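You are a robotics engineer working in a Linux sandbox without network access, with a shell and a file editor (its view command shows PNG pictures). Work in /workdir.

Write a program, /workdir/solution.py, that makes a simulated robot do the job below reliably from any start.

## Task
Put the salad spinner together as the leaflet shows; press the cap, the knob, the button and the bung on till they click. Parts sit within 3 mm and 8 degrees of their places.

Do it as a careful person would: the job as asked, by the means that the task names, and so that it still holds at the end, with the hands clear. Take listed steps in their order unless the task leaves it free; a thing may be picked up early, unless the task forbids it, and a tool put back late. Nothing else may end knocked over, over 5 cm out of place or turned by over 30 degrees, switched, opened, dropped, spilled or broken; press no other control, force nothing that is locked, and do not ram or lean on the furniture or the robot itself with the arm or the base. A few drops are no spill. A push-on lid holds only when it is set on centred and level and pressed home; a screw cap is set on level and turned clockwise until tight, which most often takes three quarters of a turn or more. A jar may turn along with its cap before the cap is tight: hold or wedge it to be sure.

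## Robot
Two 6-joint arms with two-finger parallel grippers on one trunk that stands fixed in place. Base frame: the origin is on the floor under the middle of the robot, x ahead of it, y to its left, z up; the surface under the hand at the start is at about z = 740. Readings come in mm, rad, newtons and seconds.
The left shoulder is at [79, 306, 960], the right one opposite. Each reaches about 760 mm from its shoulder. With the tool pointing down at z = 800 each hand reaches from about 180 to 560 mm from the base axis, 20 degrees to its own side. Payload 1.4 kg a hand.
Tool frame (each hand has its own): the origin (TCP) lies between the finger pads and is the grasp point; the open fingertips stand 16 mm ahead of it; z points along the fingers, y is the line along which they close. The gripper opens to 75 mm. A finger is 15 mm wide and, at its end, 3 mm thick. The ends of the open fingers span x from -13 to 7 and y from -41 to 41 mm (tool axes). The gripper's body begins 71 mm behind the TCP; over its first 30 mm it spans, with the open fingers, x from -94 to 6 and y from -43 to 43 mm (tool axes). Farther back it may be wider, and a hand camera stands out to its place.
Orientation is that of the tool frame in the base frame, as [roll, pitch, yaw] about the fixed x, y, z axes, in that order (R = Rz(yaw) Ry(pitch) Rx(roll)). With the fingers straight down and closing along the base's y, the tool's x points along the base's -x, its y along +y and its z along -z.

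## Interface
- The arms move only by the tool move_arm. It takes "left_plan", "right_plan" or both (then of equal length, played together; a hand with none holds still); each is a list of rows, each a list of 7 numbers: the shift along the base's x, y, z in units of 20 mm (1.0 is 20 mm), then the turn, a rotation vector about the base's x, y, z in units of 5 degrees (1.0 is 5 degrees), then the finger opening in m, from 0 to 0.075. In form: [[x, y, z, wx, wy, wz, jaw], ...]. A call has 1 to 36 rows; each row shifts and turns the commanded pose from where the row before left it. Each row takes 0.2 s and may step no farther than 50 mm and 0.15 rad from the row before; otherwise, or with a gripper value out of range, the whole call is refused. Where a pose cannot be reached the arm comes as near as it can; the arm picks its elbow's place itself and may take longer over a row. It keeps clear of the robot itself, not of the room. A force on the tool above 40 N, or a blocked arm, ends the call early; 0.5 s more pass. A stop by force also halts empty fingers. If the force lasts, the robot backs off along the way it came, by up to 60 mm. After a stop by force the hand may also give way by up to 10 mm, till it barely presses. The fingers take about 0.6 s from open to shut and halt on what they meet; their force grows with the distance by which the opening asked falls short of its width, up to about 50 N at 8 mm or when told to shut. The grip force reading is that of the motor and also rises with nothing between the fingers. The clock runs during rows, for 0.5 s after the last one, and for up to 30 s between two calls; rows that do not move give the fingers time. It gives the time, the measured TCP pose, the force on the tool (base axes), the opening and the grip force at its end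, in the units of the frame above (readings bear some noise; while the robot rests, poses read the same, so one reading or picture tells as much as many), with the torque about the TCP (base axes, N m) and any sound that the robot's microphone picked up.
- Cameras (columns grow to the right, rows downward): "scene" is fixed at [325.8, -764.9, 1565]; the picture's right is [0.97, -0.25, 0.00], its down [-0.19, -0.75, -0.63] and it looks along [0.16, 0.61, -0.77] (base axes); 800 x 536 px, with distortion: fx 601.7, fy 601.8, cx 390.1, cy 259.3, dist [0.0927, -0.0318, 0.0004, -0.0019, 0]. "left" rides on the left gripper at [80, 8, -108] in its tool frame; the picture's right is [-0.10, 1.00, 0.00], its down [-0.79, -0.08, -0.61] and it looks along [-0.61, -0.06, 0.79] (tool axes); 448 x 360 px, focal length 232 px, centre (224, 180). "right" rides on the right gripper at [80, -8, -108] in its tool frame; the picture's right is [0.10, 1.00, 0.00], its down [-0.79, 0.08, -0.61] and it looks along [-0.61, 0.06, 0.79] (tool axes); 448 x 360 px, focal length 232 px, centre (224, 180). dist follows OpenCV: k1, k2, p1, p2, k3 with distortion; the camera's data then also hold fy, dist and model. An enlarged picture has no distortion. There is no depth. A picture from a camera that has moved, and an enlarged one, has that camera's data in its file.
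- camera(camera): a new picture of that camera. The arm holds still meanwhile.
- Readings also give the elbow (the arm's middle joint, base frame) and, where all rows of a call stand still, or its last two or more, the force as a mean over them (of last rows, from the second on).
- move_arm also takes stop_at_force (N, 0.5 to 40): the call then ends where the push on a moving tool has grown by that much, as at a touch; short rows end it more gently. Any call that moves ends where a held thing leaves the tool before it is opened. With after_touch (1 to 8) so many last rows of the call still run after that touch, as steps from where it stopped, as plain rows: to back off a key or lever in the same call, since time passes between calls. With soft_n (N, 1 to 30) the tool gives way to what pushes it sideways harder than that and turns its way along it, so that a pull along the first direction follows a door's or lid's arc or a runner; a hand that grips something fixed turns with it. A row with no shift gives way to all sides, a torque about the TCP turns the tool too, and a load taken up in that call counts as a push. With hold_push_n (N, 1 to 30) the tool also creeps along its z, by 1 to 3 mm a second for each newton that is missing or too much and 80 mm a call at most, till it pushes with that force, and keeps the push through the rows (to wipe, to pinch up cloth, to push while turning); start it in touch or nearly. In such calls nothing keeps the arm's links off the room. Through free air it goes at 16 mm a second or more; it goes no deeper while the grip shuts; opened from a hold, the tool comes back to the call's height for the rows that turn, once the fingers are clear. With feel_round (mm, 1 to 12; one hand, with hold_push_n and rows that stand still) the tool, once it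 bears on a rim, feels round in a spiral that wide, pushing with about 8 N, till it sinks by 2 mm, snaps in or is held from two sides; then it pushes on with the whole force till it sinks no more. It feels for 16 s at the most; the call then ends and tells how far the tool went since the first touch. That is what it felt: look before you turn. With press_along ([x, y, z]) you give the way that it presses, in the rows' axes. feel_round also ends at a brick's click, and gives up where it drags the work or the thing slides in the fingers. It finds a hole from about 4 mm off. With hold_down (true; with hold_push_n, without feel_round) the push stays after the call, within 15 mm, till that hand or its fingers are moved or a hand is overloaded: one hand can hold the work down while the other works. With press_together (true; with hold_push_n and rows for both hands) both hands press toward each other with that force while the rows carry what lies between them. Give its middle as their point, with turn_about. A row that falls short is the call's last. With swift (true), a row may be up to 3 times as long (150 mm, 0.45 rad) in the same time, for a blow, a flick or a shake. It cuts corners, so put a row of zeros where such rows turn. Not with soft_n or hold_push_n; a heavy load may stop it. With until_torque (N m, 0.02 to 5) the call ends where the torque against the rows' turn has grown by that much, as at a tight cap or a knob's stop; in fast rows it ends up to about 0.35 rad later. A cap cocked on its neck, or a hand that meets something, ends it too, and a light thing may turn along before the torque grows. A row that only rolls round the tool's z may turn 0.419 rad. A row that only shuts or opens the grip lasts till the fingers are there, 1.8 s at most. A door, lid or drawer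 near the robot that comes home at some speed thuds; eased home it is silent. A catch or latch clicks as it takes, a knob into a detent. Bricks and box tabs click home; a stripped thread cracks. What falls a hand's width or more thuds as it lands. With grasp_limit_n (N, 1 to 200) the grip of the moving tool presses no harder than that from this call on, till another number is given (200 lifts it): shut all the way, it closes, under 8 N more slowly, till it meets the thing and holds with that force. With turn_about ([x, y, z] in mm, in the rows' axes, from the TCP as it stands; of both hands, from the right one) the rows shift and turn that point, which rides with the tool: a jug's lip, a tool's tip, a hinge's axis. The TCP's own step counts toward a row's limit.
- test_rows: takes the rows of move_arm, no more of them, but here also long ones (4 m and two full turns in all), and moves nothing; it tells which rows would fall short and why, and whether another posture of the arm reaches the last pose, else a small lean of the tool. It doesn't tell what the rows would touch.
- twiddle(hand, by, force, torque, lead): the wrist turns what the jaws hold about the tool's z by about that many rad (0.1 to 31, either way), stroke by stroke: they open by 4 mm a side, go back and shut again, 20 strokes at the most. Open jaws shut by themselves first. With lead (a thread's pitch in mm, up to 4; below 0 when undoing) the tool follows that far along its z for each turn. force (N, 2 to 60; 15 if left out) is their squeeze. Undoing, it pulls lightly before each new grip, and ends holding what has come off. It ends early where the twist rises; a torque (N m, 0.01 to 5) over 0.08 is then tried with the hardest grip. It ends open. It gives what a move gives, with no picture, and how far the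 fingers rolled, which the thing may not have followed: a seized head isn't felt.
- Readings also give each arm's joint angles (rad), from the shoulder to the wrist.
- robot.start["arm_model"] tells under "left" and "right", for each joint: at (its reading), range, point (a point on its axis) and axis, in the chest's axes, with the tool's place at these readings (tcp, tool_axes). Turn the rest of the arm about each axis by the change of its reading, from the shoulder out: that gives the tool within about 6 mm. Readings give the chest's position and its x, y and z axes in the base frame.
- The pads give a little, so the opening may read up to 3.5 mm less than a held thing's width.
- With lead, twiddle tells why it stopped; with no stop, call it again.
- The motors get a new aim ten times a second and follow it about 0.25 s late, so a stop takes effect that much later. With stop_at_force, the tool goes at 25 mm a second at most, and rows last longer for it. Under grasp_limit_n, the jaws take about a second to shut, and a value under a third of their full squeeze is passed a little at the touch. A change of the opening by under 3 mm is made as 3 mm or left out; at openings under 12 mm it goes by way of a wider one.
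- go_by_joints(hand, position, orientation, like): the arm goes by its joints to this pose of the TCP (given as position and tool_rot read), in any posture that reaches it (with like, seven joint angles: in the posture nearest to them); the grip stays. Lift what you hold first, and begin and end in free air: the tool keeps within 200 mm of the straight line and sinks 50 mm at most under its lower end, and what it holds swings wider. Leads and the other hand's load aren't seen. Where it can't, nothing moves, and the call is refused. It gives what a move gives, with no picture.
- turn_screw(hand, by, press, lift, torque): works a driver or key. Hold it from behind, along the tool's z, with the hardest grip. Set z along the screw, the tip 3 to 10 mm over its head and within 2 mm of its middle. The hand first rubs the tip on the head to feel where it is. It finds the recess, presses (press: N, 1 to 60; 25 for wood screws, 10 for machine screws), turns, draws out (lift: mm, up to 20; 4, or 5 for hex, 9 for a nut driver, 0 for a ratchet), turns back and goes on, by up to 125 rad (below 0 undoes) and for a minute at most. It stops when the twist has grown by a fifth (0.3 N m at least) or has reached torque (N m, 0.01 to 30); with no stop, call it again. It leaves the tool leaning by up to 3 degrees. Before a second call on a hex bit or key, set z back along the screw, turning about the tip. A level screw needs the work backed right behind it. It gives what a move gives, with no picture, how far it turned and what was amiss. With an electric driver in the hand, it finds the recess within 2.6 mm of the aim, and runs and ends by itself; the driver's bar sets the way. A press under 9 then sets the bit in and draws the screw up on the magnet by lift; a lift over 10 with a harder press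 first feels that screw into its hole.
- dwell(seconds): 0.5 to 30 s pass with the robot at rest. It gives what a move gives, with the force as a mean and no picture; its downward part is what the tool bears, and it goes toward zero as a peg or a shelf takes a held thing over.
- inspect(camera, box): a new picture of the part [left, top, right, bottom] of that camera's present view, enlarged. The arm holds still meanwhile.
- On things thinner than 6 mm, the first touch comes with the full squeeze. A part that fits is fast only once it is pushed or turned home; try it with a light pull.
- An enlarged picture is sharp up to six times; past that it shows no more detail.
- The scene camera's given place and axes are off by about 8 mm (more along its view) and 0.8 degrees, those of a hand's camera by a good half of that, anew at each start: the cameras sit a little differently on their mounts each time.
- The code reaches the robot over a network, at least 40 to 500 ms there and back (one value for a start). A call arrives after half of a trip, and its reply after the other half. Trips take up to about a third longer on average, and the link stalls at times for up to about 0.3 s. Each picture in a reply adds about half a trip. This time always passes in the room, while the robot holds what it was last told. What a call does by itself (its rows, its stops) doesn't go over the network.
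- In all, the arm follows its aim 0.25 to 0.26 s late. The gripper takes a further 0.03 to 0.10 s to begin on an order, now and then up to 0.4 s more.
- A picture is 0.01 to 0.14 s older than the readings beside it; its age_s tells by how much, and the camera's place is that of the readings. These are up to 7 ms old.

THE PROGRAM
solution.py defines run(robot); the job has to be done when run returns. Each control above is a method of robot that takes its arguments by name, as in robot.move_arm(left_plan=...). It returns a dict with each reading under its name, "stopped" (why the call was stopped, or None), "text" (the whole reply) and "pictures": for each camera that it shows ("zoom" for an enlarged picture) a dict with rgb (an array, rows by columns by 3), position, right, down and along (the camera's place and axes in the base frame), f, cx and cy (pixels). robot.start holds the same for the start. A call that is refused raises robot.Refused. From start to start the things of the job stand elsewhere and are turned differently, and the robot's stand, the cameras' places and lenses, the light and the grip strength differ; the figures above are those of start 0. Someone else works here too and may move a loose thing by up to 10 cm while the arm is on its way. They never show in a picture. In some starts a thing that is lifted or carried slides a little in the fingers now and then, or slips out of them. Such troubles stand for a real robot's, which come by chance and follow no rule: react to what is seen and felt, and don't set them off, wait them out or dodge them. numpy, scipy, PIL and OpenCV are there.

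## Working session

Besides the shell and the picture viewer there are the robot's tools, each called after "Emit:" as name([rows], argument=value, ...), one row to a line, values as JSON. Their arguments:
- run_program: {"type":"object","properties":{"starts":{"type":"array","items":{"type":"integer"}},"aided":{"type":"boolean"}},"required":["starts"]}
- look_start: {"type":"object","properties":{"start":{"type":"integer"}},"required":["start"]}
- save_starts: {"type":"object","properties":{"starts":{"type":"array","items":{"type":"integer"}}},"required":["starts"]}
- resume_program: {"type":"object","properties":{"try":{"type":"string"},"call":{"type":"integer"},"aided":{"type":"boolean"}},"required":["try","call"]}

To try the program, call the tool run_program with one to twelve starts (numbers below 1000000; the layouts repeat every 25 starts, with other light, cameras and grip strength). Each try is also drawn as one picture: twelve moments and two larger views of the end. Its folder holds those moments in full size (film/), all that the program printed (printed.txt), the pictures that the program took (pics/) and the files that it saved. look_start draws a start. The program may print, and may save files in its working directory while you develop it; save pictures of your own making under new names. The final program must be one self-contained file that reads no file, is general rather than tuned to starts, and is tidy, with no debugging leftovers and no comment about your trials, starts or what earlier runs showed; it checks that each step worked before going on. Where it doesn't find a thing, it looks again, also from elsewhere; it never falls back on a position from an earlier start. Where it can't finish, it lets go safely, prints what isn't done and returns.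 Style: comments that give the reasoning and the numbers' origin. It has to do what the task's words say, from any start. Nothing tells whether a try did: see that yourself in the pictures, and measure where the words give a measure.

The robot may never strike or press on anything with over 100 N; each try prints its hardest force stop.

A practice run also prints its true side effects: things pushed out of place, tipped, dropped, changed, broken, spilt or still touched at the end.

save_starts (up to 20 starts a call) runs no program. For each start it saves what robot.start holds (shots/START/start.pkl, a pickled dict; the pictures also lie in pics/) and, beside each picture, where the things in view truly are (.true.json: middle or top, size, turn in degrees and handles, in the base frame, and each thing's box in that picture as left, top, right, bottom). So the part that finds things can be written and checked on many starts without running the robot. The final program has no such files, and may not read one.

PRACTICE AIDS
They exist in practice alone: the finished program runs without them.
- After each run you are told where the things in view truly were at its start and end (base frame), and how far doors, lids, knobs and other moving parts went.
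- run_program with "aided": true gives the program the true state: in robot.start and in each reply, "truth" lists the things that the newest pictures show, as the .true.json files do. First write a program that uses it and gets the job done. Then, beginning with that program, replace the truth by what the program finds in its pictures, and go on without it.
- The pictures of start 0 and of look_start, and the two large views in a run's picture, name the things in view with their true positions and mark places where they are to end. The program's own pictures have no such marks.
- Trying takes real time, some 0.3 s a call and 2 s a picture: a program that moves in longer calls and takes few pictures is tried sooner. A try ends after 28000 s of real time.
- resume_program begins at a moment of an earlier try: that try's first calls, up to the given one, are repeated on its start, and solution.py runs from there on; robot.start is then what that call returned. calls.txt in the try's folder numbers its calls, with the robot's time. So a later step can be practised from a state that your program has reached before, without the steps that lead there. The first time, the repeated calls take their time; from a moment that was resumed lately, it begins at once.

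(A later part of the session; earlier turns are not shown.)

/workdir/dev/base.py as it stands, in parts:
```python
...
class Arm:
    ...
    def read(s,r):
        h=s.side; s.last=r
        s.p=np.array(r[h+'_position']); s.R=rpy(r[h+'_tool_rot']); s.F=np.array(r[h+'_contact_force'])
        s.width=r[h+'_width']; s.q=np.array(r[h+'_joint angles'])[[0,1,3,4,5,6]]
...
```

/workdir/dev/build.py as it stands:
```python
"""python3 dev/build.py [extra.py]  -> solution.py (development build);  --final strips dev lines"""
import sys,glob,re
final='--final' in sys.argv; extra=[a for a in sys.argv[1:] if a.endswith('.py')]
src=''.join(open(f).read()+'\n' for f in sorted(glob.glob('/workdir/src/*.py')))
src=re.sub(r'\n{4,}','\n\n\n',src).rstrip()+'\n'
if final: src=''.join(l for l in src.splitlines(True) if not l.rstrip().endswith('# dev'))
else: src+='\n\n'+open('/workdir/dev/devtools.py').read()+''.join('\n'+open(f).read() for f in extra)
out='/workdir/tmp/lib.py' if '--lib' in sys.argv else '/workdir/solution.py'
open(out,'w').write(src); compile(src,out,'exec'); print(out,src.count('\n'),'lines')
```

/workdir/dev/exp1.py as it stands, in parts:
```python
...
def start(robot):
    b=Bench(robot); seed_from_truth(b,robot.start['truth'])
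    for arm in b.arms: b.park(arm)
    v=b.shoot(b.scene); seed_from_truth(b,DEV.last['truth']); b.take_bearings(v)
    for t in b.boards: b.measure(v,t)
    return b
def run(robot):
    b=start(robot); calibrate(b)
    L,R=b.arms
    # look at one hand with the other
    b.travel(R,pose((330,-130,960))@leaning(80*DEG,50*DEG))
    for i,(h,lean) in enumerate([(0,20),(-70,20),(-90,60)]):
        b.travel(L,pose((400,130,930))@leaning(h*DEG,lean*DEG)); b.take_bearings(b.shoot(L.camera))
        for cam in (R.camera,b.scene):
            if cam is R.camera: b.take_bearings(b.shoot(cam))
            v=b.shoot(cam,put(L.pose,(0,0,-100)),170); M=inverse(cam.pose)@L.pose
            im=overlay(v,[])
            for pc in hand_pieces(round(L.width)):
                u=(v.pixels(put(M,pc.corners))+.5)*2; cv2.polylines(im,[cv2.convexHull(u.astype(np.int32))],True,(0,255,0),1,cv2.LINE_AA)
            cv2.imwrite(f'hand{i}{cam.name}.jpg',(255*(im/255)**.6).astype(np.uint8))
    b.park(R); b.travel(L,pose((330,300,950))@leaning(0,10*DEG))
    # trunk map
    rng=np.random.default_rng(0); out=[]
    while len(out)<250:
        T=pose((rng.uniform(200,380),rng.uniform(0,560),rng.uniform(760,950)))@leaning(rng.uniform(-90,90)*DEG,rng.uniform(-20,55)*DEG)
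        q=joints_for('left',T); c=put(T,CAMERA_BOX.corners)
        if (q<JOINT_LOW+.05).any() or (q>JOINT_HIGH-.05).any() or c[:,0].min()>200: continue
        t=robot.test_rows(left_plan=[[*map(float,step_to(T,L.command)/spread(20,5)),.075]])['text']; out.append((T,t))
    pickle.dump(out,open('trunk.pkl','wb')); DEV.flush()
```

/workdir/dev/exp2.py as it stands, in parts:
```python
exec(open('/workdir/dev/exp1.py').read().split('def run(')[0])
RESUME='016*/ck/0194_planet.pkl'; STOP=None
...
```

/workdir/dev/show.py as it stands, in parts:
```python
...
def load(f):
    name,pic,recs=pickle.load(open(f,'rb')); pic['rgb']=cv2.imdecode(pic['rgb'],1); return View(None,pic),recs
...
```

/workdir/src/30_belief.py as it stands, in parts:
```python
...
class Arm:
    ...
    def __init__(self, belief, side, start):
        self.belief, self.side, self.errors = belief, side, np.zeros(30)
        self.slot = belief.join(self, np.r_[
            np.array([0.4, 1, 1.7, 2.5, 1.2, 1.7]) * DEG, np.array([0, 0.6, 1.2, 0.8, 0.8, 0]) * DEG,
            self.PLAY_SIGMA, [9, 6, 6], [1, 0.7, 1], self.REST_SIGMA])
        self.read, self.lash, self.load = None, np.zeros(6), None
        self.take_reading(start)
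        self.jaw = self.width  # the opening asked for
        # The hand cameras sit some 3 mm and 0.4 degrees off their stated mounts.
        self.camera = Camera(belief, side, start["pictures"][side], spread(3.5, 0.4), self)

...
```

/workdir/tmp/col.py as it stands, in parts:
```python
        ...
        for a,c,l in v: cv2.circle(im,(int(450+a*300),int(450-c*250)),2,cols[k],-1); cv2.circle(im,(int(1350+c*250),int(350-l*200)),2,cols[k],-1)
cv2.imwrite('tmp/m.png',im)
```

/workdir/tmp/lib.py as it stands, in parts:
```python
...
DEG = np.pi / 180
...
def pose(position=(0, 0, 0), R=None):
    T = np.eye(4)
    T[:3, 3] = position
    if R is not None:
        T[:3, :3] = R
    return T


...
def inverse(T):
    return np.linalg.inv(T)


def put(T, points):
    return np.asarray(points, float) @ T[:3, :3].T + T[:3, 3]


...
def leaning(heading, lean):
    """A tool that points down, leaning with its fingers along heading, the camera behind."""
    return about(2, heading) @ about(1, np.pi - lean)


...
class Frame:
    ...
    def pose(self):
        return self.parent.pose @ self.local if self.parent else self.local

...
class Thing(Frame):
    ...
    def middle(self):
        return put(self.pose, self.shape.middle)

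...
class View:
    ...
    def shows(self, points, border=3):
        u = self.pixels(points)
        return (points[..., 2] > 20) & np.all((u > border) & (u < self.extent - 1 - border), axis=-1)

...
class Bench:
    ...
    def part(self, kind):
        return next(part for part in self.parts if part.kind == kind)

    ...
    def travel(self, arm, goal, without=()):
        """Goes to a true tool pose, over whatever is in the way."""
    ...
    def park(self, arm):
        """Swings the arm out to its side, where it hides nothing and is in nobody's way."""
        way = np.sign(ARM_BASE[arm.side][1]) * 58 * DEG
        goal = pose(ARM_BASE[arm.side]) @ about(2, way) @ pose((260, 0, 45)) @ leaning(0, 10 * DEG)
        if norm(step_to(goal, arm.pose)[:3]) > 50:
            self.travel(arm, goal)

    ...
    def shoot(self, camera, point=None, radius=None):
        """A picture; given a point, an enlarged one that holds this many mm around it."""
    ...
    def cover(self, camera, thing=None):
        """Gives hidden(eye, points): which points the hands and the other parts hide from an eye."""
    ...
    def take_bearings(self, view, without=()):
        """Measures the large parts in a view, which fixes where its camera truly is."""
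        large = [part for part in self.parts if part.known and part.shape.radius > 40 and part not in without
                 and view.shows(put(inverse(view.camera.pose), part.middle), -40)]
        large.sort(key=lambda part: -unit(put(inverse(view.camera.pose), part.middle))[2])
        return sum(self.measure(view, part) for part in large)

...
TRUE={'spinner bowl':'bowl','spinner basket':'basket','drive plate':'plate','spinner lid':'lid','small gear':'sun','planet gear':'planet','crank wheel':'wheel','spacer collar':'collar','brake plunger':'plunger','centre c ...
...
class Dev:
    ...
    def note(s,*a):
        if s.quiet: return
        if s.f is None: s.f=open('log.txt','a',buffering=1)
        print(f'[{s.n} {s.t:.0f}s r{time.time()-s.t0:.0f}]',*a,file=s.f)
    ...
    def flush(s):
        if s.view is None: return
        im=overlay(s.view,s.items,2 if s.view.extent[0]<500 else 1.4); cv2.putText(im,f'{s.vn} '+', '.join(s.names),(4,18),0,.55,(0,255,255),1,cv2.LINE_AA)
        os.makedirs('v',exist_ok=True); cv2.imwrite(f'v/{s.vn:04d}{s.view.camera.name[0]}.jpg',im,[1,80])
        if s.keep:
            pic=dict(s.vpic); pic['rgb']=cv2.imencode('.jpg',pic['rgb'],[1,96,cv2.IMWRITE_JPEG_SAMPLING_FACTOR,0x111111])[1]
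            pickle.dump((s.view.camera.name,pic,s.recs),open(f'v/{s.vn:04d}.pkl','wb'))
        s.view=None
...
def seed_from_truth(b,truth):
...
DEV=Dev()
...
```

```bash
cd /workdir; cat > dev/exp4.py <<'E'
exec(open('/workdir/dev/exp1.py').read().split('def run(')[0])
def run(robot):
    T0=time.time(); DEV.keep=False
    b=start(robot); data=[]; truth={}
    def keep(v,tag):
        for t in DEV.newest:
            if t['name'] in TRUE: truth[t['name'],tuple(np.round(np.array(t['centre'])/8))]=t
        pic=dict(DEV.pic); pic['rgb']=cv2.imencode('.jpg',pic['rgb'],[1,97,cv2.IMWRITE_JPEG_SAMPLING_FACTOR,0x111111])[1]
        data.append(dict(tag=tag,cam=v.camera.name,pic=pic,pose=v.camera.pose,truth=DEV.newest,arms=[(a.side,a.pose,a.width,a.q) for a in b.arms],mount=v.camera.local))
    try:
        keep(b.shoot(b.scene),'wide'); c=b.part('bowl').pose[:3,3]
        for dy in (-290,0,290): keep(b.shoot(b.scene,np.array([c[0]-10,c[1]+dy,750]),190),'tile')
        for p in b.parts:
            if p.known and p.shape.radius<50: keep(b.shoot(b.scene,p.middle,p.shape.size+22),'zoom '+p.kind)
        for arm in b.arms:
            s=1 if arm.side=='left' else -1
            for T in pose((330,s*250,1010))@leaning(0,0), pose((520,c[1]+s*230,1010))@leaning(-s*55*DEG,-5*DEG):
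                try: b.travel(arm,T)
                except Trouble as e: DEV.note(e); continue
                v=b.shoot(arm.camera); seed_from_truth(b,DEV.newest); b.take_bearings(v); keep(v,'wide')
                hid=b.cover(arm.camera); eye=arm.camera.pose
                ps=[p for p in b.parts if p.known and p.shape.radius<20 and v.shows(put(inverse(eye),p.middle),20) and not b.cover(arm.camera,p)(eye[:3,3],p.middle[None])[0]]
                ps.sort(key=lambda p:['knob','plunger','collar','cap','bung','sun','button','planet'].index(p.kind))
                for p in ps[:3]: keep(b.shoot(arm.camera,p.middle,p.shape.size+22),'zoom '+p.kind)
            b.park(arm)
    finally:
        DEV.flush(); pickle.dump((data,list(truth.values()),robot.start),open('data.pkl','wb')); print('real',T0,time.time())
E
python3 dev/build.py dev/exp4.py
```

```text
/workdir/solution.py 1561 lines
```

Emit:
run_program(starts=[50,52,53,60,63,73], aided=true)

```text
start 50: the program ran to its end; ended at 35 s after 37 calls; force stops 0; side effects: none; picture: runs/018_start50/film.png
truly, at the start (base frame, mm): spinner bowl middle [508.0, -60.0, 790.0], turned -90.0 degrees; spinner basket middle [654.0, 301.0, 787.0], turned -57.0 degrees; drive plate middle [430.0, 156.0, 785.0], turned -90.0 degrees; spinner lid middle [570.0, -383.0, 761.0], turned -90.0 degrees; small gear middle [629.0, -192.0, 757.0], turned -168.0 degrees; planet gear middle [625.0, -234.0, 757.0], turned 8.0 degrees; planet gear middle [341.0, -239.0, 757.0], turned 1.0 degrees; planet gear middle [402.0, -217.0, 757.0], turned 171.0 degrees; crank wheel middle [391.0, -454.0, 768.0], turned -98.0 degrees; spacer collar middle [448.0, -305.0, 752.0], turned 109.0 degrees; brake plunger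 middle [667.0, -26.0, 751.0], turned -83.0 degrees; centre cap middle [378.0, -298.0, 755.0], turned -90.0 degrees; crank knob middle [656.0, 55.0, 754.0], turned -27.0 degrees; brake button middle [370.0, 343.0, 759.0], turned -66.0 degrees; bung middle [414.0, 280.0, 759.0], turned -179.0 degrees; basket board middle [508.0, 218.0, 744.0], turned -90.0 degrees
truly, at the end (base frame, mm): spinner bowl middle [508.0, -60.0, 790.0], turned -90.0 degrees; spinner basket middle [654.0, 301.0, 787.0], turned -57.0 degrees; drive plate middle [430.0, 156.0, 785.0], turned -90.0 degrees; spinner lid middle [570.0, -383.0, 761.0], turned -90.0 degrees; small gear middle [629.0, -192.0, 757.0], turned -168.0 degrees; planet gear middle [625.0, -234.0, 757.0], turned 8.0 degrees; planet gear middle [341.0, -239.0, 757.0], turned 1.0 degrees; planet gear middle [402.0, -217.0, 757.0], turned 171.0 degrees; crank wheel middle [391.0, -454.0, 768.0], turned -98.0 degrees; spacer collar middle [448.0, -305.0, 752.0], turned 109.0 degrees; brake plunger middle [667.0, -26.0, 751.0], turned -83.0 degrees; centre cap middle [378.0, -298.0, 755.0], turned -90.0 degrees; crank knob middle [656.0, 55.0, 754.0], turned -27.0 degrees; brake button middle [370.0, 343.0, 759.0], turned -66.0 degrees; bung middle [414.0, 280.0, 759.0], turned -179.0 degrees; checked napkin middle [437.0, -621.0, 765.0], its own corners [[418.0, -681.0, 741.0], [520.0, -610.0, 742.0], [496.0, -681.0, 787.0], [344.0, -635.0, 741.0]], 17% lying open
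real 1798148131.8529105 1798148186.6066637

start 52: the program crashed; ended at 0 s after 1 calls; force stops 0; side effects: none; picture: runs/018_start52/film.png
truly, at the start (base frame, mm): spinner bowl middle [408.0, -10.0, 790.0], turned -90.0 degrees; spinner basket middle [561.0, 340.0, 787.0], turned -28.0 degrees; drive plate middle [313.0, 210.0, 785.0], turned -93.0 degrees; spinner lid middle [470.0, -333.0, 761.0], turned -90.0 degrees; small gear middle [556.0, -153.0, 757.0], turned 175.0 degrees; planet gear middle [473.0, -178.0, 757.0], turned -90.0 degrees; planet gear middle [397.0, -182.0, 757.0], turned -167.0 degrees; planet gear middle [255.0, -156.0, 757.0], turned -92.0 degrees; crank wheel middle [287.0, -393.0, 768.0], turned -69.0 degrees; spacer collar middle [328.0, -244.0, 752.0], turned -99.0 degrees; brake plunger middle [484.0, 135.0, 759.0], turned -175.0 degrees; centre cap middle [283.0, -224.0, 755.0], turned 143.0 degrees; crank knob middle [530.0, 51.0, 751.0], turned 105.0 degrees; brake button middle [292.0, 431.0, 757.0], turned -109.0 degrees; bung middle [253.0, 359.0, 759.0], turned -158.0 degrees; gear board middle [408.0, -288.0, 744.0], turned -90.0 degrees
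truly, at the end (base frame, mm): spinner bowl middle [408.0, -10.0, 790.0], turned -90.0 degrees; spinner basket middle [561.0, 340.0, 787.0], turned -28.0 degrees; drive plate middle [313.0, 210.0, 785.0], turned -93.0 degrees; spinner lid middle [470.0, -333.0, 761.0], turned -90.0 degrees; small gear middle [556.0, -153.0, 757.0], turned 175.0 degrees; planet gear middle [473.0, -178.0, 757.0], turned -90.0 degrees; planet gear middle [397.0, -182.0, 757.0], turned -167.0 degrees; planet gear middle [255.0, -156.0, 757.0], turned -92.0 degrees; crank wheel middle [287.0, -393.0, 768.0], turned -69.0 degrees; spacer collar middle [328.0, -244.0, 752.0], turned -99.0 degrees; brake plunger middle [484.0, 135.0, 759.0], turned -175.0 degrees; centre cap middle [283.0, -224.0, 755.0], turned 143.0 degrees; crank knob middle [530.0, 51.0, 751.0], turned 105.0 degrees; brake button middle [292.0, 431.0, 757.0], turned -109.0 degrees; bung middle [253.0, 359.0, 759.0], turned -158.0 degrees; gear board middle [408.0, -288.0, 744.0], turned -90.0 degrees
Traceback (most recent call last):
  File "solution.py", line 1538, in run
    b=start(robot); data=[]; truth={}
  File "<string>", line 22, in start
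  File "solution.py", line 1154, in park
    self.travel(arm, goal)
    ~~~~~~~~~~~^^^^^^^^^^^
  File "solution.py", line 1117, in travel
    if shortfall(self.ask("test_rows", **{arm.side + "_plan": trial})) > 6:
                 ~~~~~~~~^^^^^^^^^^^^^^^^^^^^^^^^^^^^^^^^^^^^^^^^^^^^
  File "solution.py", line 1067, in ask
    reply = getattr(self.robot, control)(**arguments)
Refused: 0.0751 is not a number from 0 to 0.075

start 53: the program ran to its end; ended at 35 s after 38 calls; force stops 0; side effects: none; picture: runs/018_start53/film.png
truly, at the start (base frame, mm): spinner bowl middle [543.0, 30.0, 790.0], turned -2.0 degrees; spinner basket middle [615.0, 368.0, 787.0], turned -172.0 degrees; drive plate middle [384.0, 246.0, 785.0], turned 82.0 degrees; spinner lid middle [570.0, -283.0, 761.0], turned -90.0 degrees; small gear middle [666.0, -164.0, 757.0], turned 4.0 degrees; planet gear middle [573.0, -128.0, 757.0], turned -90.0 degrees; planet gear middle [352.0, -79.0, 754.0], turned 104.0 degrees; planet gear middle [448.0, -102.0, 757.0], turned 66.0 degrees; crank wheel middle [386.0, -373.0, 768.0], turned 175.0 degrees; spacer collar middle [523.0, -144.0, 752.0], turned 2.0 degrees; brake plunger middle [682.0, 92.0, 751.0], turned 23.0 degrees; centre cap middle [378.0, -198.0, 755.0], turned -90.0 degrees; crank knob middle [579.0, 174.0, 759.0], turned 7.0 degrees; brake button middle [474.0, 458.0, 759.0], turned -58.0 degrees; bung middle [421.0, 481.0, 752.0], turned -47.0 degrees; gear board middle [508.0, -238.0, 744.0], turned -90.0 degrees
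truly, at the end (base frame, mm): spinner bowl middle [543.0, 30.0, 790.0], turned -2.0 degrees; spinner basket middle [615.0, 368.0, 787.0], turned -172.0 degrees; drive plate middle [384.0, 246.0, 785.0], turned 82.0 degrees; spinner lid middle [570.0, -283.0, 761.0], turned -90.0 degrees; small gear middle [666.0, -164.0, 757.0], turned 4.0 degrees; planet gear middle [573.0, -128.0, 757.0], turned -90.0 degrees; planet gear middle [352.0, -79.0, 754.0], turned 104.0 degrees; planet gear middle [448.0, -102.0, 757.0], turned 66.0 degrees; crank wheel middle [386.0, -373.0, 768.0], turned 175.0 degrees; spacer collar middle [523.0, -144.0, 752.0], turned 2.0 degrees; brake plunger middle [682.0, 92.0, 751.0], turned 23.0 degrees; centre cap middle [378.0, -198.0, 755.0], turned -90.0 degrees; crank knob middle [579.0, 174.0, 759.0], turned 7.0 degrees; brake button middle [474.0, 458.0, 759.0], turned -58.0 degrees; bung middle [421.0, 481.0, 752.0], turned -47.0 degrees; checked napkin middle [437.0, -521.0, 765.0], its own corners [[418.0, -581.0, 741.0], [520.0, -510.0, 742.0], [496.0, -581.0, 787.0], [344.0, -535.0, 741.0]], 17% lying open
real 1798148131.5497017 1798148187.5277202

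start 60: the program crashed; ended at 0 s after 1 calls; force stops 0; side effects: none; picture: runs/018_start60/film.png
truly, at the start (base frame, mm): spinner bowl middle [508.0, -60.0, 790.0], turned -90.0 degrees; spinner basket middle [646.0, 262.0, 787.0], turned 92.0 degrees; drive plate middle [419.0, 158.0, 785.0], turned -90.0 degrees; spinner lid middle [570.0, -383.0, 761.0], turned -90.0 degrees; small gear middle [701.0, -232.0, 750.0], turned 87.0 degrees; planet gear middle [587.0, -190.0, 757.0], turned -61.0 degrees; planet gear middle [473.0, -189.0, 757.0], turned 83.0 degrees; planet gear middle [345.0, -204.0, 757.0], turned 23.0 degrees; crank wheel middle [350.0, -413.0, 768.0], turned 58.0 degrees; spacer collar middle [433.0, -308.0, 752.0], turned -90.0 degrees; brake plunger middle [555.0, 57.0, 751.0], turned 77.0 degrees; centre cap middle [403.0, -261.0, 755.0], turned 110.0 degrees; crank knob middle [604.0, 77.0, 759.0], turned 162.0 degrees; brake button middle [434.0, 357.0, 759.0], turned -133.0 degrees; bung middle [362.0, 365.0, 759.0], turned -70.0 degrees; gear board middle [508.0, -338.0, 744.0], turned -90.0 degrees
truly, at the end (base frame, mm): spinner bowl middle [508.0, -60.0, 790.0], turned -90.0 degrees; spinner basket middle [646.0, 262.0, 787.0], turned 92.0 degrees; drive plate middle [419.0, 158.0, 785.0], turned -90.0 degrees; spinner lid middle [570.0, -383.0, 761.0], turned -90.0 degrees; small gear middle [701.0, -232.0, 750.0], turned 87.0 degrees; planet gear middle [587.0, -190.0, 757.0], turned -61.0 degrees; planet gear middle [473.0, -189.0, 757.0], turned 83.0 degrees; planet gear middle [345.0, -204.0, 757.0], turned 23.0 degrees; crank wheel middle [350.0, -413.0, 768.0], turned 58.0 degrees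; spacer collar middle [433.0, -308.0, 752.0], turned -90.0 degrees; brake plunger middle [555.0, 57.0, 751.0], turned 77.0 degrees; centre cap middle [403.0, -261.0, 755.0], turned 110.0 degrees; crank knob middle [604.0, 77.0, 759.0], turned 162.0 degrees; brake button middle [434.0, 357.0, 759.0], turned -133.0 degrees; bung middle [362.0, 365.0, 759.0], turned -70.0 degrees; gear board middle [508.0, -338.0, 744.0], turned -90.0 degrees
Traceback (most recent call last):
  File "solution.py", line 1538, in run
    b=start(robot); data=[]; truth={}
  File "<string>", line 22, in start
  File "solution.py", line 1154, in park
    self.travel(arm, goal)
    ~~~~~~~~~~~^^^^^^^^^^^
  File "solution.py", line 1117, in travel
    if shortfall(self.ask("test_rows", **{arm.side + "_plan": trial})) > 6:
                 ~~~~~~~~^^^^^^^^^^^^^^^^^^^^^^^^^^^^^^^^^^^^^^^^^^^^
  File "solution.py", line 1067, in ask
    reply = getattr(self.robot, control)(**arguments)
Refused: 0.0751 is not a number from 0 to 0.075

start 63: the program ran to its end; ended at 41 s after 38 calls; force stops 0; side effects: none; picture: runs/018_start63/film.png
truly, at the start (base frame, mm): spinner bowl middle [508.0, 20.0, 790.0], turned -91.0 degrees; spinner basket middle [586.0, 381.0, 787.0], turned -91.0 degrees; drive plate middle [429.0, 258.0, 785.0], turned -91.0 degrees; spinner lid middle [570.0, -283.0, 761.0], turned -90.0 degrees; small gear middle [673.0, -135.0, 757.0], turned 165.0 degrees; planet gear middle [573.0, -128.0, 757.0], turned -90.0 degrees; planet gear middle [333.0, -160.0, 755.0], turned 169.0 degrees; planet gear middle [443.0, -128.0, 757.0], turned -90.0 degrees; crank wheel middle [371.0, -307.0, 768.0], turned -159.0 degrees; spacer collar middle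 [429.0, -168.0, 752.0], turned -13.0 degrees; brake plunger middle [649.0, 65.0, 751.0], turned 160.0 degrees; centre cap middle [378.0, -198.0, 755.0], turned -90.0 degrees; crank knob middle [649.0, 122.0, 751.0], turned 103.0 degrees; brake button middle [384.0, 470.0, 759.0], turned 26.0 degrees; bung middle [464.0, 480.0, 754.0], turned -46.0 degrees; gear board middle [508.0, -238.0, 744.0], turned -90.0 degrees
truly, at the end (base frame, mm): spinner bowl middle [508.0, 20.0, 790.0], turned -91.0 degrees; spinner basket middle [586.0, 381.0, 787.0], turned -91.0 degrees; drive plate middle [429.0, 258.0, 785.0], turned -91.0 degrees; spinner lid middle [570.0, -283.0, 761.0], turned -90.0 degrees; small gear middle [673.0, -135.0, 757.0], turned 165.0 degrees; planet gear middle [573.0, -128.0, 757.0], turned -90.0 degrees; planet gear middle [333.0, -160.0, 755.0], turned 169.0 degrees; planet gear middle [443.0, -128.0, 757.0], turned -90.0 degrees; crank wheel middle [371.0, -307.0, 768.0], turned -159.0 degrees; spacer collar middle [429.0, -168.0, 752.0], turned -13.0 degrees; brake plunger middle [649.0, 65.0, 751.0], turned 160.0 degrees; centre cap middle [378.0, -198.0, 755.0], turned -90.0 degrees; crank knob middle [649.0, 122.0, 751.0], turned 103.0 degrees; brake button middle [384.0, 470.0, 759.0], turned 26.0 degrees; bung middle [464.0, 480.0, 754.0], turned -46.0 degrees; checked napkin middle [437.0, -521.0, 765.0], its own corners [[418.0, -581.0, 741.0], [520.0, -510.0, 742.0], [496.0, -581.0, 787.0], [344.0, -535.0, 741.0]], 17% lying open
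real 1798148191.3493044 1798148250.553534

start 73: the program ran to its end; ended at 38 s after 36 calls; force stops 0; side effects: none; picture: runs/018_start73/film.png
truly, at the start (base frame, mm): spinner bowl middle [522.0, 239.0, 790.0], turned 88.0 degrees; spinner basket middle [586.0, 580.0, 787.0], turned -90.0 degrees; drive plate middle [430.0, 456.0, 785.0], turned -90.0 degrees; spinner lid middle [570.0, -83.0, 761.0], turned -90.0 degrees; small gear middle [596.0, 138.0, 750.0], turned 4.0 degrees; planet gear middle [575.0, 52.0, 757.0], turned 43.0 degrees; planet gear middle [435.0, 63.0, 757.0], turned 133.0 degrees; planet gear middle [374.0, 104.0, 757.0], turned 96.0 degrees; crank wheel middle [361.0, -92.0, 768.0], turned 160.0 degrees; spacer collar middle [424.0, -186.0, 752.0], turned -110.0 degrees; brake plunger middle [655.0, 360.0, 751.0], turned 128.0 degrees; centre cap middle [378.0, 2.0, 755.0], turned -90.0 degrees; crank knob middle [555.0, 391.0, 759.0], turned -35.0 degrees; brake button middle [473.0, 659.0, 759.0], turned 67.0 degrees; bung middle [360.0, 582.0, 759.0], turned 40.0 degrees; gear board middle [508.0, -38.0, 744.0], turned -90.0 degrees
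truly, at the end (base frame, mm): spinner bowl middle [522.0, 239.0, 790.0], turned 88.0 degrees; spinner basket middle [586.0, 580.0, 787.0], turned -90.0 degrees; drive plate middle [430.0, 456.0, 785.0], turned -90.0 degrees; spinner lid middle [570.0, -83.0, 761.0], turned -90.0 degrees; small gear middle [596.0, 138.0, 750.0], turned 4.0 degrees; planet gear middle [575.0, 52.0, 757.0], turned 43.0 degrees; planet gear middle [435.0, 63.0, 757.0], turned 133.0 degrees; planet gear middle [374.0, 104.0, 757.0], turned 96.0 degrees; crank wheel middle [361.0, -92.0, 768.0], turned 160.0 degrees; spacer collar middle [424.0, -186.0, 752.0], turned -110.0 degrees; brake plunger middle [655.0, 360.0, 751.0], turned 128.0 degrees; centre cap middle [378.0, 2.0, 755.0], turned -90.0 degrees; crank knob middle [555.0, 391.0, 759.0], turned -35.0 degrees; brake button middle [473.0, 659.0, 759.0], turned 67.0 degrees; bung middle [360.0, 582.0, 759.0], turned 40.0 degrees; checked napkin middle [437.0, -321.0, 765.0], its own corners [[418.0, -381.0, 741.0], [520.0, -310.0, 742.0], [496.0, -381.0, 787.0], [344.0, -335.0, 741.0]], 17% lying open
real 1798148190.7549474 1798148246.7154763
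```

```bash
cd /workdir; sed -i 's/self.jaw = self.width  # the opening asked for/self.jaw = 75.0  # the opening asked for/' src/30_belief.py; python3 dev/build.py dev/exp4.py
```

```text
/workdir/solution.py 1561 lines
```

Emit:
run_program(starts=[52,60,57,62,67,74], aided=true)

```text
start 52: the program ran to its end; ended at 34 s after 38 calls; force stops 0; side effects: none; picture: runs/019_start52/film.png
truly, at the start (base frame, mm): spinner bowl middle [408.0, -10.0, 790.0], turned -90.0 degrees; spinner basket middle [561.0, 340.0, 787.0], turned -28.0 degrees; drive plate middle [313.0, 210.0, 785.0], turned -93.0 degrees; spinner lid middle [470.0, -333.0, 761.0], turned -90.0 degrees; small gear middle [556.0, -153.0, 757.0], turned 175.0 degrees; planet gear middle [473.0, -178.0, 757.0], turned -90.0 degrees; planet gear middle [397.0, -182.0, 757.0], turned -167.0 degrees; planet gear middle [255.0, -156.0, 757.0], turned -92.0 degrees; crank wheel middle [287.0, -393.0, 768.0], turned -69.0 degrees; spacer collar middle [328.0, -244.0, 752.0], turned -99.0 degrees; brake plunger middle [484.0, 135.0, 759.0], turned -175.0 degrees; centre cap middle [283.0, -224.0, 755.0], turned 143.0 degrees; crank knob middle [530.0, 51.0, 751.0], turned 105.0 degrees; brake button middle [292.0, 431.0, 757.0], turned -109.0 degrees; bung middle [253.0, 359.0, 759.0], turned -158.0 degrees; gear board middle [408.0, -288.0, 744.0], turned -90.0 degrees
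truly, at the end (base frame, mm): spinner bowl middle [408.0, -10.0, 790.0], turned -90.0 degrees; spinner basket middle [561.0, 340.0, 787.0], turned -28.0 degrees; drive plate middle [313.0, 210.0, 785.0], turned -93.0 degrees; spinner lid middle [470.0, -333.0, 761.0], turned -90.0 degrees; small gear middle [556.0, -153.0, 757.0], turned 175.0 degrees; planet gear middle [473.0, -178.0, 757.0], turned -90.0 degrees; planet gear middle [397.0, -182.0, 757.0], turned -167.0 degrees; planet gear middle [255.0, -156.0, 757.0], turned -92.0 degrees; crank wheel middle [287.0, -393.0, 768.0], turned -69.0 degrees; spacer collar middle [328.0, -244.0, 752.0], turned -99.0 degrees; brake plunger middle [484.0, 135.0, 759.0], turned -175.0 degrees; centre cap middle [283.0, -224.0, 755.0], turned 143.0 degrees; crank knob middle [530.0, 51.0, 751.0], turned 105.0 degrees; brake button middle [292.0, 431.0, 757.0], turned -109.0 degrees; bung middle [253.0, 359.0, 759.0], turned -158.0 degrees; checked napkin middle [337.0, -571.0, 765.0], its own corners [[318.0, -631.0, 741.0], [420.0, -559.0, 742.0], [396.0, -631.0, 787.0], [245.0, -585.0, 741.0]], 17% lying open
real 1798148316.750005 1798148375.1775737

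start 60: the program ran to its end; ended at 26 s after 38 calls; force stops 0; side effects: none; picture: runs/019_start60/film.png
truly, at the start (base frame, mm): spinner bowl middle [508.0, -60.0, 790.0], turned -90.0 degrees; spinner basket middle [646.0, 262.0, 787.0], turned 92.0 degrees; drive plate middle [419.0, 158.0, 785.0], turned -90.0 degrees; spinner lid middle [570.0, -383.0, 761.0], turned -90.0 degrees; small gear middle [701.0, -232.0, 750.0], turned 87.0 degrees; planet gear middle [587.0, -190.0, 757.0], turned -61.0 degrees; planet gear middle [473.0, -189.0, 757.0], turned 83.0 degrees; planet gear middle [345.0, -204.0, 757.0], turned 23.0 degrees; crank wheel middle [350.0, -413.0, 768.0], turned 58.0 degrees; spacer collar middle [433.0, -308.0, 752.0], turned -90.0 degrees; brake plunger middle [555.0, 57.0, 751.0], turned 77.0 degrees; centre cap middle [403.0, -261.0, 755.0], turned 110.0 degrees; crank knob middle [604.0, 77.0, 759.0], turned 162.0 degrees; brake button middle [434.0, 357.0, 759.0], turned -133.0 degrees; bung middle [362.0, 365.0, 759.0], turned -70.0 degrees; gear board middle [508.0, -338.0, 744.0], turned -90.0 degrees
truly, at the end (base frame, mm): spinner bowl middle [508.0, -60.0, 790.0], turned -90.0 degrees; spinner basket middle [646.0, 262.0, 787.0], turned 92.0 degrees; drive plate middle [419.0, 158.0, 785.0], turned -90.0 degrees; spinner lid middle [570.0, -383.0, 761.0], turned -90.0 degrees; small gear middle [701.0, -232.0, 750.0], turned 87.0 degrees; planet gear middle [587.0, -190.0, 757.0], turned -61.0 degrees; planet gear middle [473.0, -189.0, 757.0], turned 83.0 degrees; planet gear middle [345.0, -204.0, 757.0], turned 23.0 degrees; crank wheel middle [350.0, -413.0, 768.0], turned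 58.0 degrees; spacer collar middle [433.0, -308.0, 752.0], turned -90.0 degrees; brake plunger middle [555.0, 57.0, 751.0], turned 77.0 degrees; centre cap middle [403.0, -261.0, 755.0], turned 110.0 degrees; crank knob middle [604.0, 77.0, 759.0], turned 162.0 degrees; brake button middle [434.0, 357.0, 759.0], turned -133.0 degrees; bung middle [362.0, 365.0, 759.0], turned -70.0 degrees; checked napkin middle [437.0, -621.0, 765.0], its own corners [[418.0, -681.0, 741.0], [520.0, -610.0, 742.0], [496.0, -681.0, 787.0], [344.0, -635.0, 741.0]], 17% lying open
real 1798148391.7309818 1798148430.3967824

start 57: the program ran to its end; ended at 24 s after 38 calls; force stops 0; side effects: none; picture: runs/019_start57/film.png
truly, at the start (base frame, mm): spinner bowl middle [520.0, 39.0, 790.0], turned -88.0 degrees; spinner basket middle [634.0, 405.0, 787.0], turned 38.0 degrees; drive plate middle [392.0, 240.0, 785.0], turned -87.0 degrees; spinner lid middle [570.0, -283.0, 761.0], turned -90.0 degrees; small gear middle [637.0, -100.0, 757.0], turned 159.0 degrees; planet gear middle [573.0, -128.0, 757.0], turned -90.0 degrees; planet gear middle [496.0, -99.0, 757.0], turned 11.0 degrees; planet gear middle [375.0, -98.0, 757.0], turned 111.0 degrees; crank wheel middle [384.0, -292.0, 768.0], turned 93.0 degrees; spacer collar middle [433.0, -208.0, 752.0], turned -90.0 degrees; brake plunger middle [572.0, 156.0, 751.0], turned -50.0 degrees; centre cap middle [418.0, -399.0, 752.0], turned -49.0 degrees; crank knob middle [653.0, 80.0, 751.0], turned -103.0 degrees; brake button middle [404.0, 476.0, 757.0], turned -76.0 degrees; bung middle [452.0, 403.0, 759.0], turned -180.0 degrees; gear board middle [508.0, -238.0, 744.0], turned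 -90.0 degrees
truly, at the end (base frame, mm): spinner bowl middle [520.0, 39.0, 790.0], turned -88.0 degrees; spinner basket middle [634.0, 405.0, 787.0], turned 38.0 degrees; drive plate middle [392.0, 240.0, 785.0], turned -87.0 degrees; spinner lid middle [570.0, -283.0, 761.0], turned -90.0 degrees; small gear middle [637.0, -100.0, 757.0], turned 159.0 degrees; planet gear middle [573.0, -128.0, 757.0], turned -90.0 degrees; planet gear middle [496.0, -99.0, 757.0], turned 11.0 degrees; planet gear middle [375.0, -98.0, 757.0], turned 111.0 degrees; crank wheel middle [384.0, -292.0, 768.0], turned 93.0 degrees; spacer collar middle [433.0, -208.0, 752.0], turned -90.0 degrees; brake plunger middle [572.0, 156.0, 751.0], turned -50.0 degrees; centre cap middle [418.0, -399.0, 752.0], turned -49.0 degrees; crank knob middle [653.0, 80.0, 751.0], turned -103.0 degrees; brake button middle [404.0, 476.0, 757.0], turned -76.0 degrees; bung middle [452.0, 403.0, 759.0], turned -180.0 degrees; checked napkin middle [437.0, -521.0, 765.0], its own corners [[418.0, -581.0, 741.0], [520.0, -510.0, 742.0], [496.0, -581.0, 787.0], [344.0, -535.0, 741.0]], 17% lying open
real 1798148317.568887 1798148369.139739

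start 62: the program ran to its end; ended at 35 s after 38 calls; force stops 0; side effects: none; picture: runs/019_start62/film.png
truly, at the start (base frame, mm): spinner bowl middle [528.0, -111.0, 790.0], turned -171.0 degrees; spinner basket middle [593.0, 248.0, 787.0], turned 61.0 degrees; drive plate middle [380.0, 106.0, 785.0], turned -90.0 degrees; spinner lid middle [520.0, -433.0, 761.0], turned -90.0 degrees; small gear middle [595.0, -308.0, 757.0], turned -48.0 degrees; planet gear middle [543.0, -263.0, 757.0], turned -123.0 degrees; planet gear middle [294.0, -242.0, 757.0], turned -68.0 degrees; planet gear middle [367.0, -282.0, 757.0], turned -12.0 degrees; crank wheel middle [320.0, -465.0, 768.0], turned -122.0 degrees; spacer collar middle [383.0, -358.0, 752.0], turned -90.0 degrees; brake plunger middle [514.0, 21.0, 759.0], turned 154.0 degrees; centre cap middle [320.0, -337.0, 755.0], turned -155.0 degrees; crank knob middle [607.0, 54.0, 759.0], turned 178.0 degrees; brake button middle [433.0, 327.0, 757.0], turned -120.0 degrees; bung middle [310.0, 292.0, 759.0], turned 136.0 degrees; gear board middle [458.0, -388.0, 744.0], turned -90.0 degrees
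truly, at the end (base frame, mm): spinner bowl middle [528.0, -111.0, 790.0], turned -171.0 degrees; spinner basket middle [593.0, 248.0, 787.0], turned 61.0 degrees; drive plate middle [380.0, 106.0, 785.0], turned -90.0 degrees; spinner lid middle [520.0, -433.0, 761.0], turned -90.0 degrees; small gear middle [595.0, -308.0, 757.0], turned -48.0 degrees; planet gear middle [543.0, -263.0, 757.0], turned -123.0 degrees; planet gear middle [294.0, -242.0, 757.0], turned -68.0 degrees; planet gear middle [367.0, -282.0, 757.0], turned -12.0 degrees; crank wheel middle [320.0, -465.0, 768.0], turned -122.0 degrees; spacer collar middle [383.0, -358.0, 752.0], turned -90.0 degrees; brake plunger middle [514.0, 21.0, 759.0], turned 154.0 degrees; centre cap middle [320.0, -337.0, 755.0], turned -155.0 degrees; crank knob middle [607.0, 54.0, 759.0], turned 178.0 degrees; brake button middle [433.0, 327.0, 757.0], turned -120.0 degrees; bung middle [310.0, 292.0, 759.0], turned 136.0 degrees; checked napkin middle [387.0, -671.0, 765.0], its own corners [[368.0, -731.0, 741.0], [470.0, -660.0, 742.0], [446.0, -731.0, 787.0], [294.0, -685.0, 741.0]], 17% lying open
real 1798148317.6803906 1798148380.9661586

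start 67: the program ran to its end; ended at 32 s after 38 calls; force stops 0; side effects: none; picture: runs/019_start67/film.png
truly, at the start (base frame, mm): spinner bowl middle [508.0, 140.0, 790.0], turned -90.0 degrees; spinner basket middle [576.0, 493.0, 787.0], turned -88.0 degrees; drive plate middle [425.0, 364.0, 785.0], turned -88.0 degrees; spinner lid middle [570.0, -183.0, 761.0], turned -90.0 degrees; small gear middle [630.0, -39.0, 757.0], turned 83.0 degrees; planet gear middle [598.0, 17.0, 756.0], turned -59.0 degrees; planet gear middle [461.0, 19.0, 755.0], turned -35.0 degrees; planet gear middle [329.0, -122.0, 754.0], turned 110.0 degrees; crank wheel middle [403.0, -249.0, 768.0], turned -162.0 degrees; spacer collar middle [428.0, -69.0, 752.0], turned -157.0 degrees; brake plunger middle [577.0, 260.0, 751.0], turned 119.0 degrees; centre cap middle [378.0, -98.0, 755.0], turned -90.0 degrees; crank knob middle [689.0, 209.0, 751.0], turned -15.0 degrees; brake button middle [441.0, 536.0, 759.0], turned -88.0 degrees; bung middle [376.0, 491.0, 759.0], turned -118.0 degrees; gear board middle [508.0, -138.0, 744.0], turned -90.0 degrees
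truly, at the end (base frame, mm): spinner bowl middle [508.0, 140.0, 790.0], turned -90.0 degrees; spinner basket middle [576.0, 493.0, 787.0], turned -88.0 degrees; drive plate middle [425.0, 364.0, 785.0], turned -88.0 degrees; spinner lid middle [570.0, -183.0, 761.0], turned -90.0 degrees; small gear middle [630.0, -39.0, 757.0], turned 83.0 degrees; planet gear middle [598.0, 17.0, 756.0], turned -59.0 degrees; planet gear middle [461.0, 19.0, 755.0], turned -35.0 degrees; planet gear middle [329.0, -122.0, 754.0], turned 110.0 degrees; crank wheel middle [403.0, -249.0, 768.0], turned -162.0 degrees; spacer collar middle [428.0, -69.0, 752.0], turned -157.0 degrees; brake plunger middle [577.0, 260.0, 751.0], turned 119.0 degrees; centre cap middle [378.0, -98.0, 755.0], turned -90.0 degrees; crank knob middle [689.0, 209.0, 751.0], turned -15.0 degrees; brake button middle [441.0, 536.0, 759.0], turned -88.0 degrees; bung middle [376.0, 491.0, 759.0], turned -118.0 degrees; checked napkin middle [437.0, -421.0, 765.0], its own corners [[418.0, -481.0, 741.0], [520.0, -409.0, 742.0], [496.0, -481.0, 787.0], [345.0, -435.0, 741.0]], 17% lying open
real 1798148318.4272718 1798148375.2959979

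start 74: the program ran to its end; ended at 24 s after 37 calls; force stops 0; side effects: none; picture: runs/019_start74/film.png
truly, at the start (base frame, mm): spinner bowl middle [508.0, -60.0, 790.0], turned -90.0 degrees; spinner basket middle [586.0, 280.0, 787.0], turned -90.0 degrees; drive plate middle [379.0, 161.0, 785.0], turned -101.0 degrees; spinner lid middle [570.0, -383.0, 761.0], turned -90.0 degrees; small gear middle [726.0, -344.0, 749.0], turned 67.0 degrees; planet gear middle [574.0, -250.0, 757.0], turned 27.0 degrees; planet gear middle [508.0, -228.0, 757.0], turned -90.0 degrees; planet gear middle [330.0, -301.0, 754.0], turned -128.0 degrees; crank wheel middle [349.0, -439.0, 768.0], turned -82.0 degrees; spacer collar middle [371.0, -246.0, 752.0], turned -40.0 degrees; brake plunger middle [661.0, 36.0, 751.0], turned 108.0 degrees; centre cap middle [378.0, -298.0, 755.0], turned -90.0 degrees; crank knob middle [664.0, -22.0, 751.0], turned -160.0 degrees; brake button middle [358.0, 340.0, 759.0], turned 26.0 degrees; bung middle [382.0, 290.0, 759.0], turned -10.0 degrees; gear board middle [508.0, -338.0, 744.0], turned -90.0 degrees
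truly, at the end (base frame, mm): spinner bowl middle [508.0, -60.0, 790.0], turned -90.0 degrees; spinner basket middle [586.0, 280.0, 787.0], turned -90.0 degrees; drive plate middle [379.0, 161.0, 785.0], turned -101.0 degrees; spinner lid middle [570.0, -383.0, 761.0], turned -90.0 degrees; small gear middle [726.0, -344.0, 749.0], turned 67.0 degrees; planet gear middle [574.0, -250.0, 757.0], turned 27.0 degrees; planet gear middle [508.0, -228.0, 757.0], turned -90.0 degrees; planet gear middle [330.0, -301.0, 754.0], turned -128.0 degrees; crank wheel middle [349.0, -439.0, 768.0], turned -82.0 degrees; spacer collar middle [371.0, -246.0, 752.0], turned -40.0 degrees; brake plunger middle [661.0, 36.0, 751.0], turned 108.0 degrees; centre cap middle [378.0, -298.0, 755.0], turned -90.0 degrees; crank knob middle [664.0, -22.0, 751.0], turned -160.0 degrees; brake button middle [358.0, 340.0, 759.0], turned 26.0 degrees; bung middle [382.0, 290.0, 759.0], turned -10.0 degrees; checked napkin middle [437.0, -621.0, 765.0], its own corners [[418.0, -681.0, 741.0], [520.0, -609.0, 742.0], [496.0, -681.0, 787.0], [345.0, -635.0, 741.0]], 17% lying open
real 1798148385.5484617 1798148423.1931524
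```

```bash
cd /workdir; cat > dev/data.py <<'E'
import sys,glob
exec(open('/workdir/tmp/lib.py').read()); DEV.quiet=True
def dataset():
    out={}
    for f in sorted(glob.glob('/workdir/runs/01[89]*/data.pkl')):
        data,truth,start=pickle.load(open(f,'rb'))
        if not data: continue
        for d in data: d['pic']['rgb']=cv2.imdecode(d['pic']['rgb'],1)
        out[int(f.split('start')[1].split('/')[0])]=(data,truth,start)
    return out
E
python3 dev/build.py --lib; python3 - <<'E'
exec(open('/workdir/dev/data.py').read())
D=dataset(); tiles=[]
for k,(data,truth,start) in list(D.items())[:9]:
    im=cv2.resize(data[0]['pic']['rgb'],(640,429),interpolation=cv2.INTER_AREA)[...,::-1].copy(); cv2.putText(im,str(k),(4,20),0,.7,(0,255,255),2); tiles.append(im)
cv2.imwrite('tmp/m.png',np.vstack([np.hstack(tiles[i:i+3]) for i in (0,3,6)]))
tiles=[]
for k,(data,truth,start) in D.items():
    for d in data:
        if d['tag'] in('zoom knob','zoom plunger'):
            im=d['pic']['rgb']; h,w=im.shape[:2]; c=min(h,w)*.36; im=cv2.resize(im[int(h/2-c):int(h/2+c),int(w/2-c):int(w/2+c)],(190,190),interpolation=cv2.INTER_AREA)[...,::-1].copy(); cv2.putText(im,f"{k}{d['cam'][0]}",(4,14),0,.5,(0,255,255),1); tiles.append(im)
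tiles=tiles[:50]
while len(tiles)%10: tiles.append(0*tiles[0])
cv2.imwrite('tmp/m2.png',np.vstack([np.hstack(tiles[i:i+10]) for i in range(0,len(tiles),10)]))
E
```

```text
/workdir/tmp/lib.py 1533 lines
```

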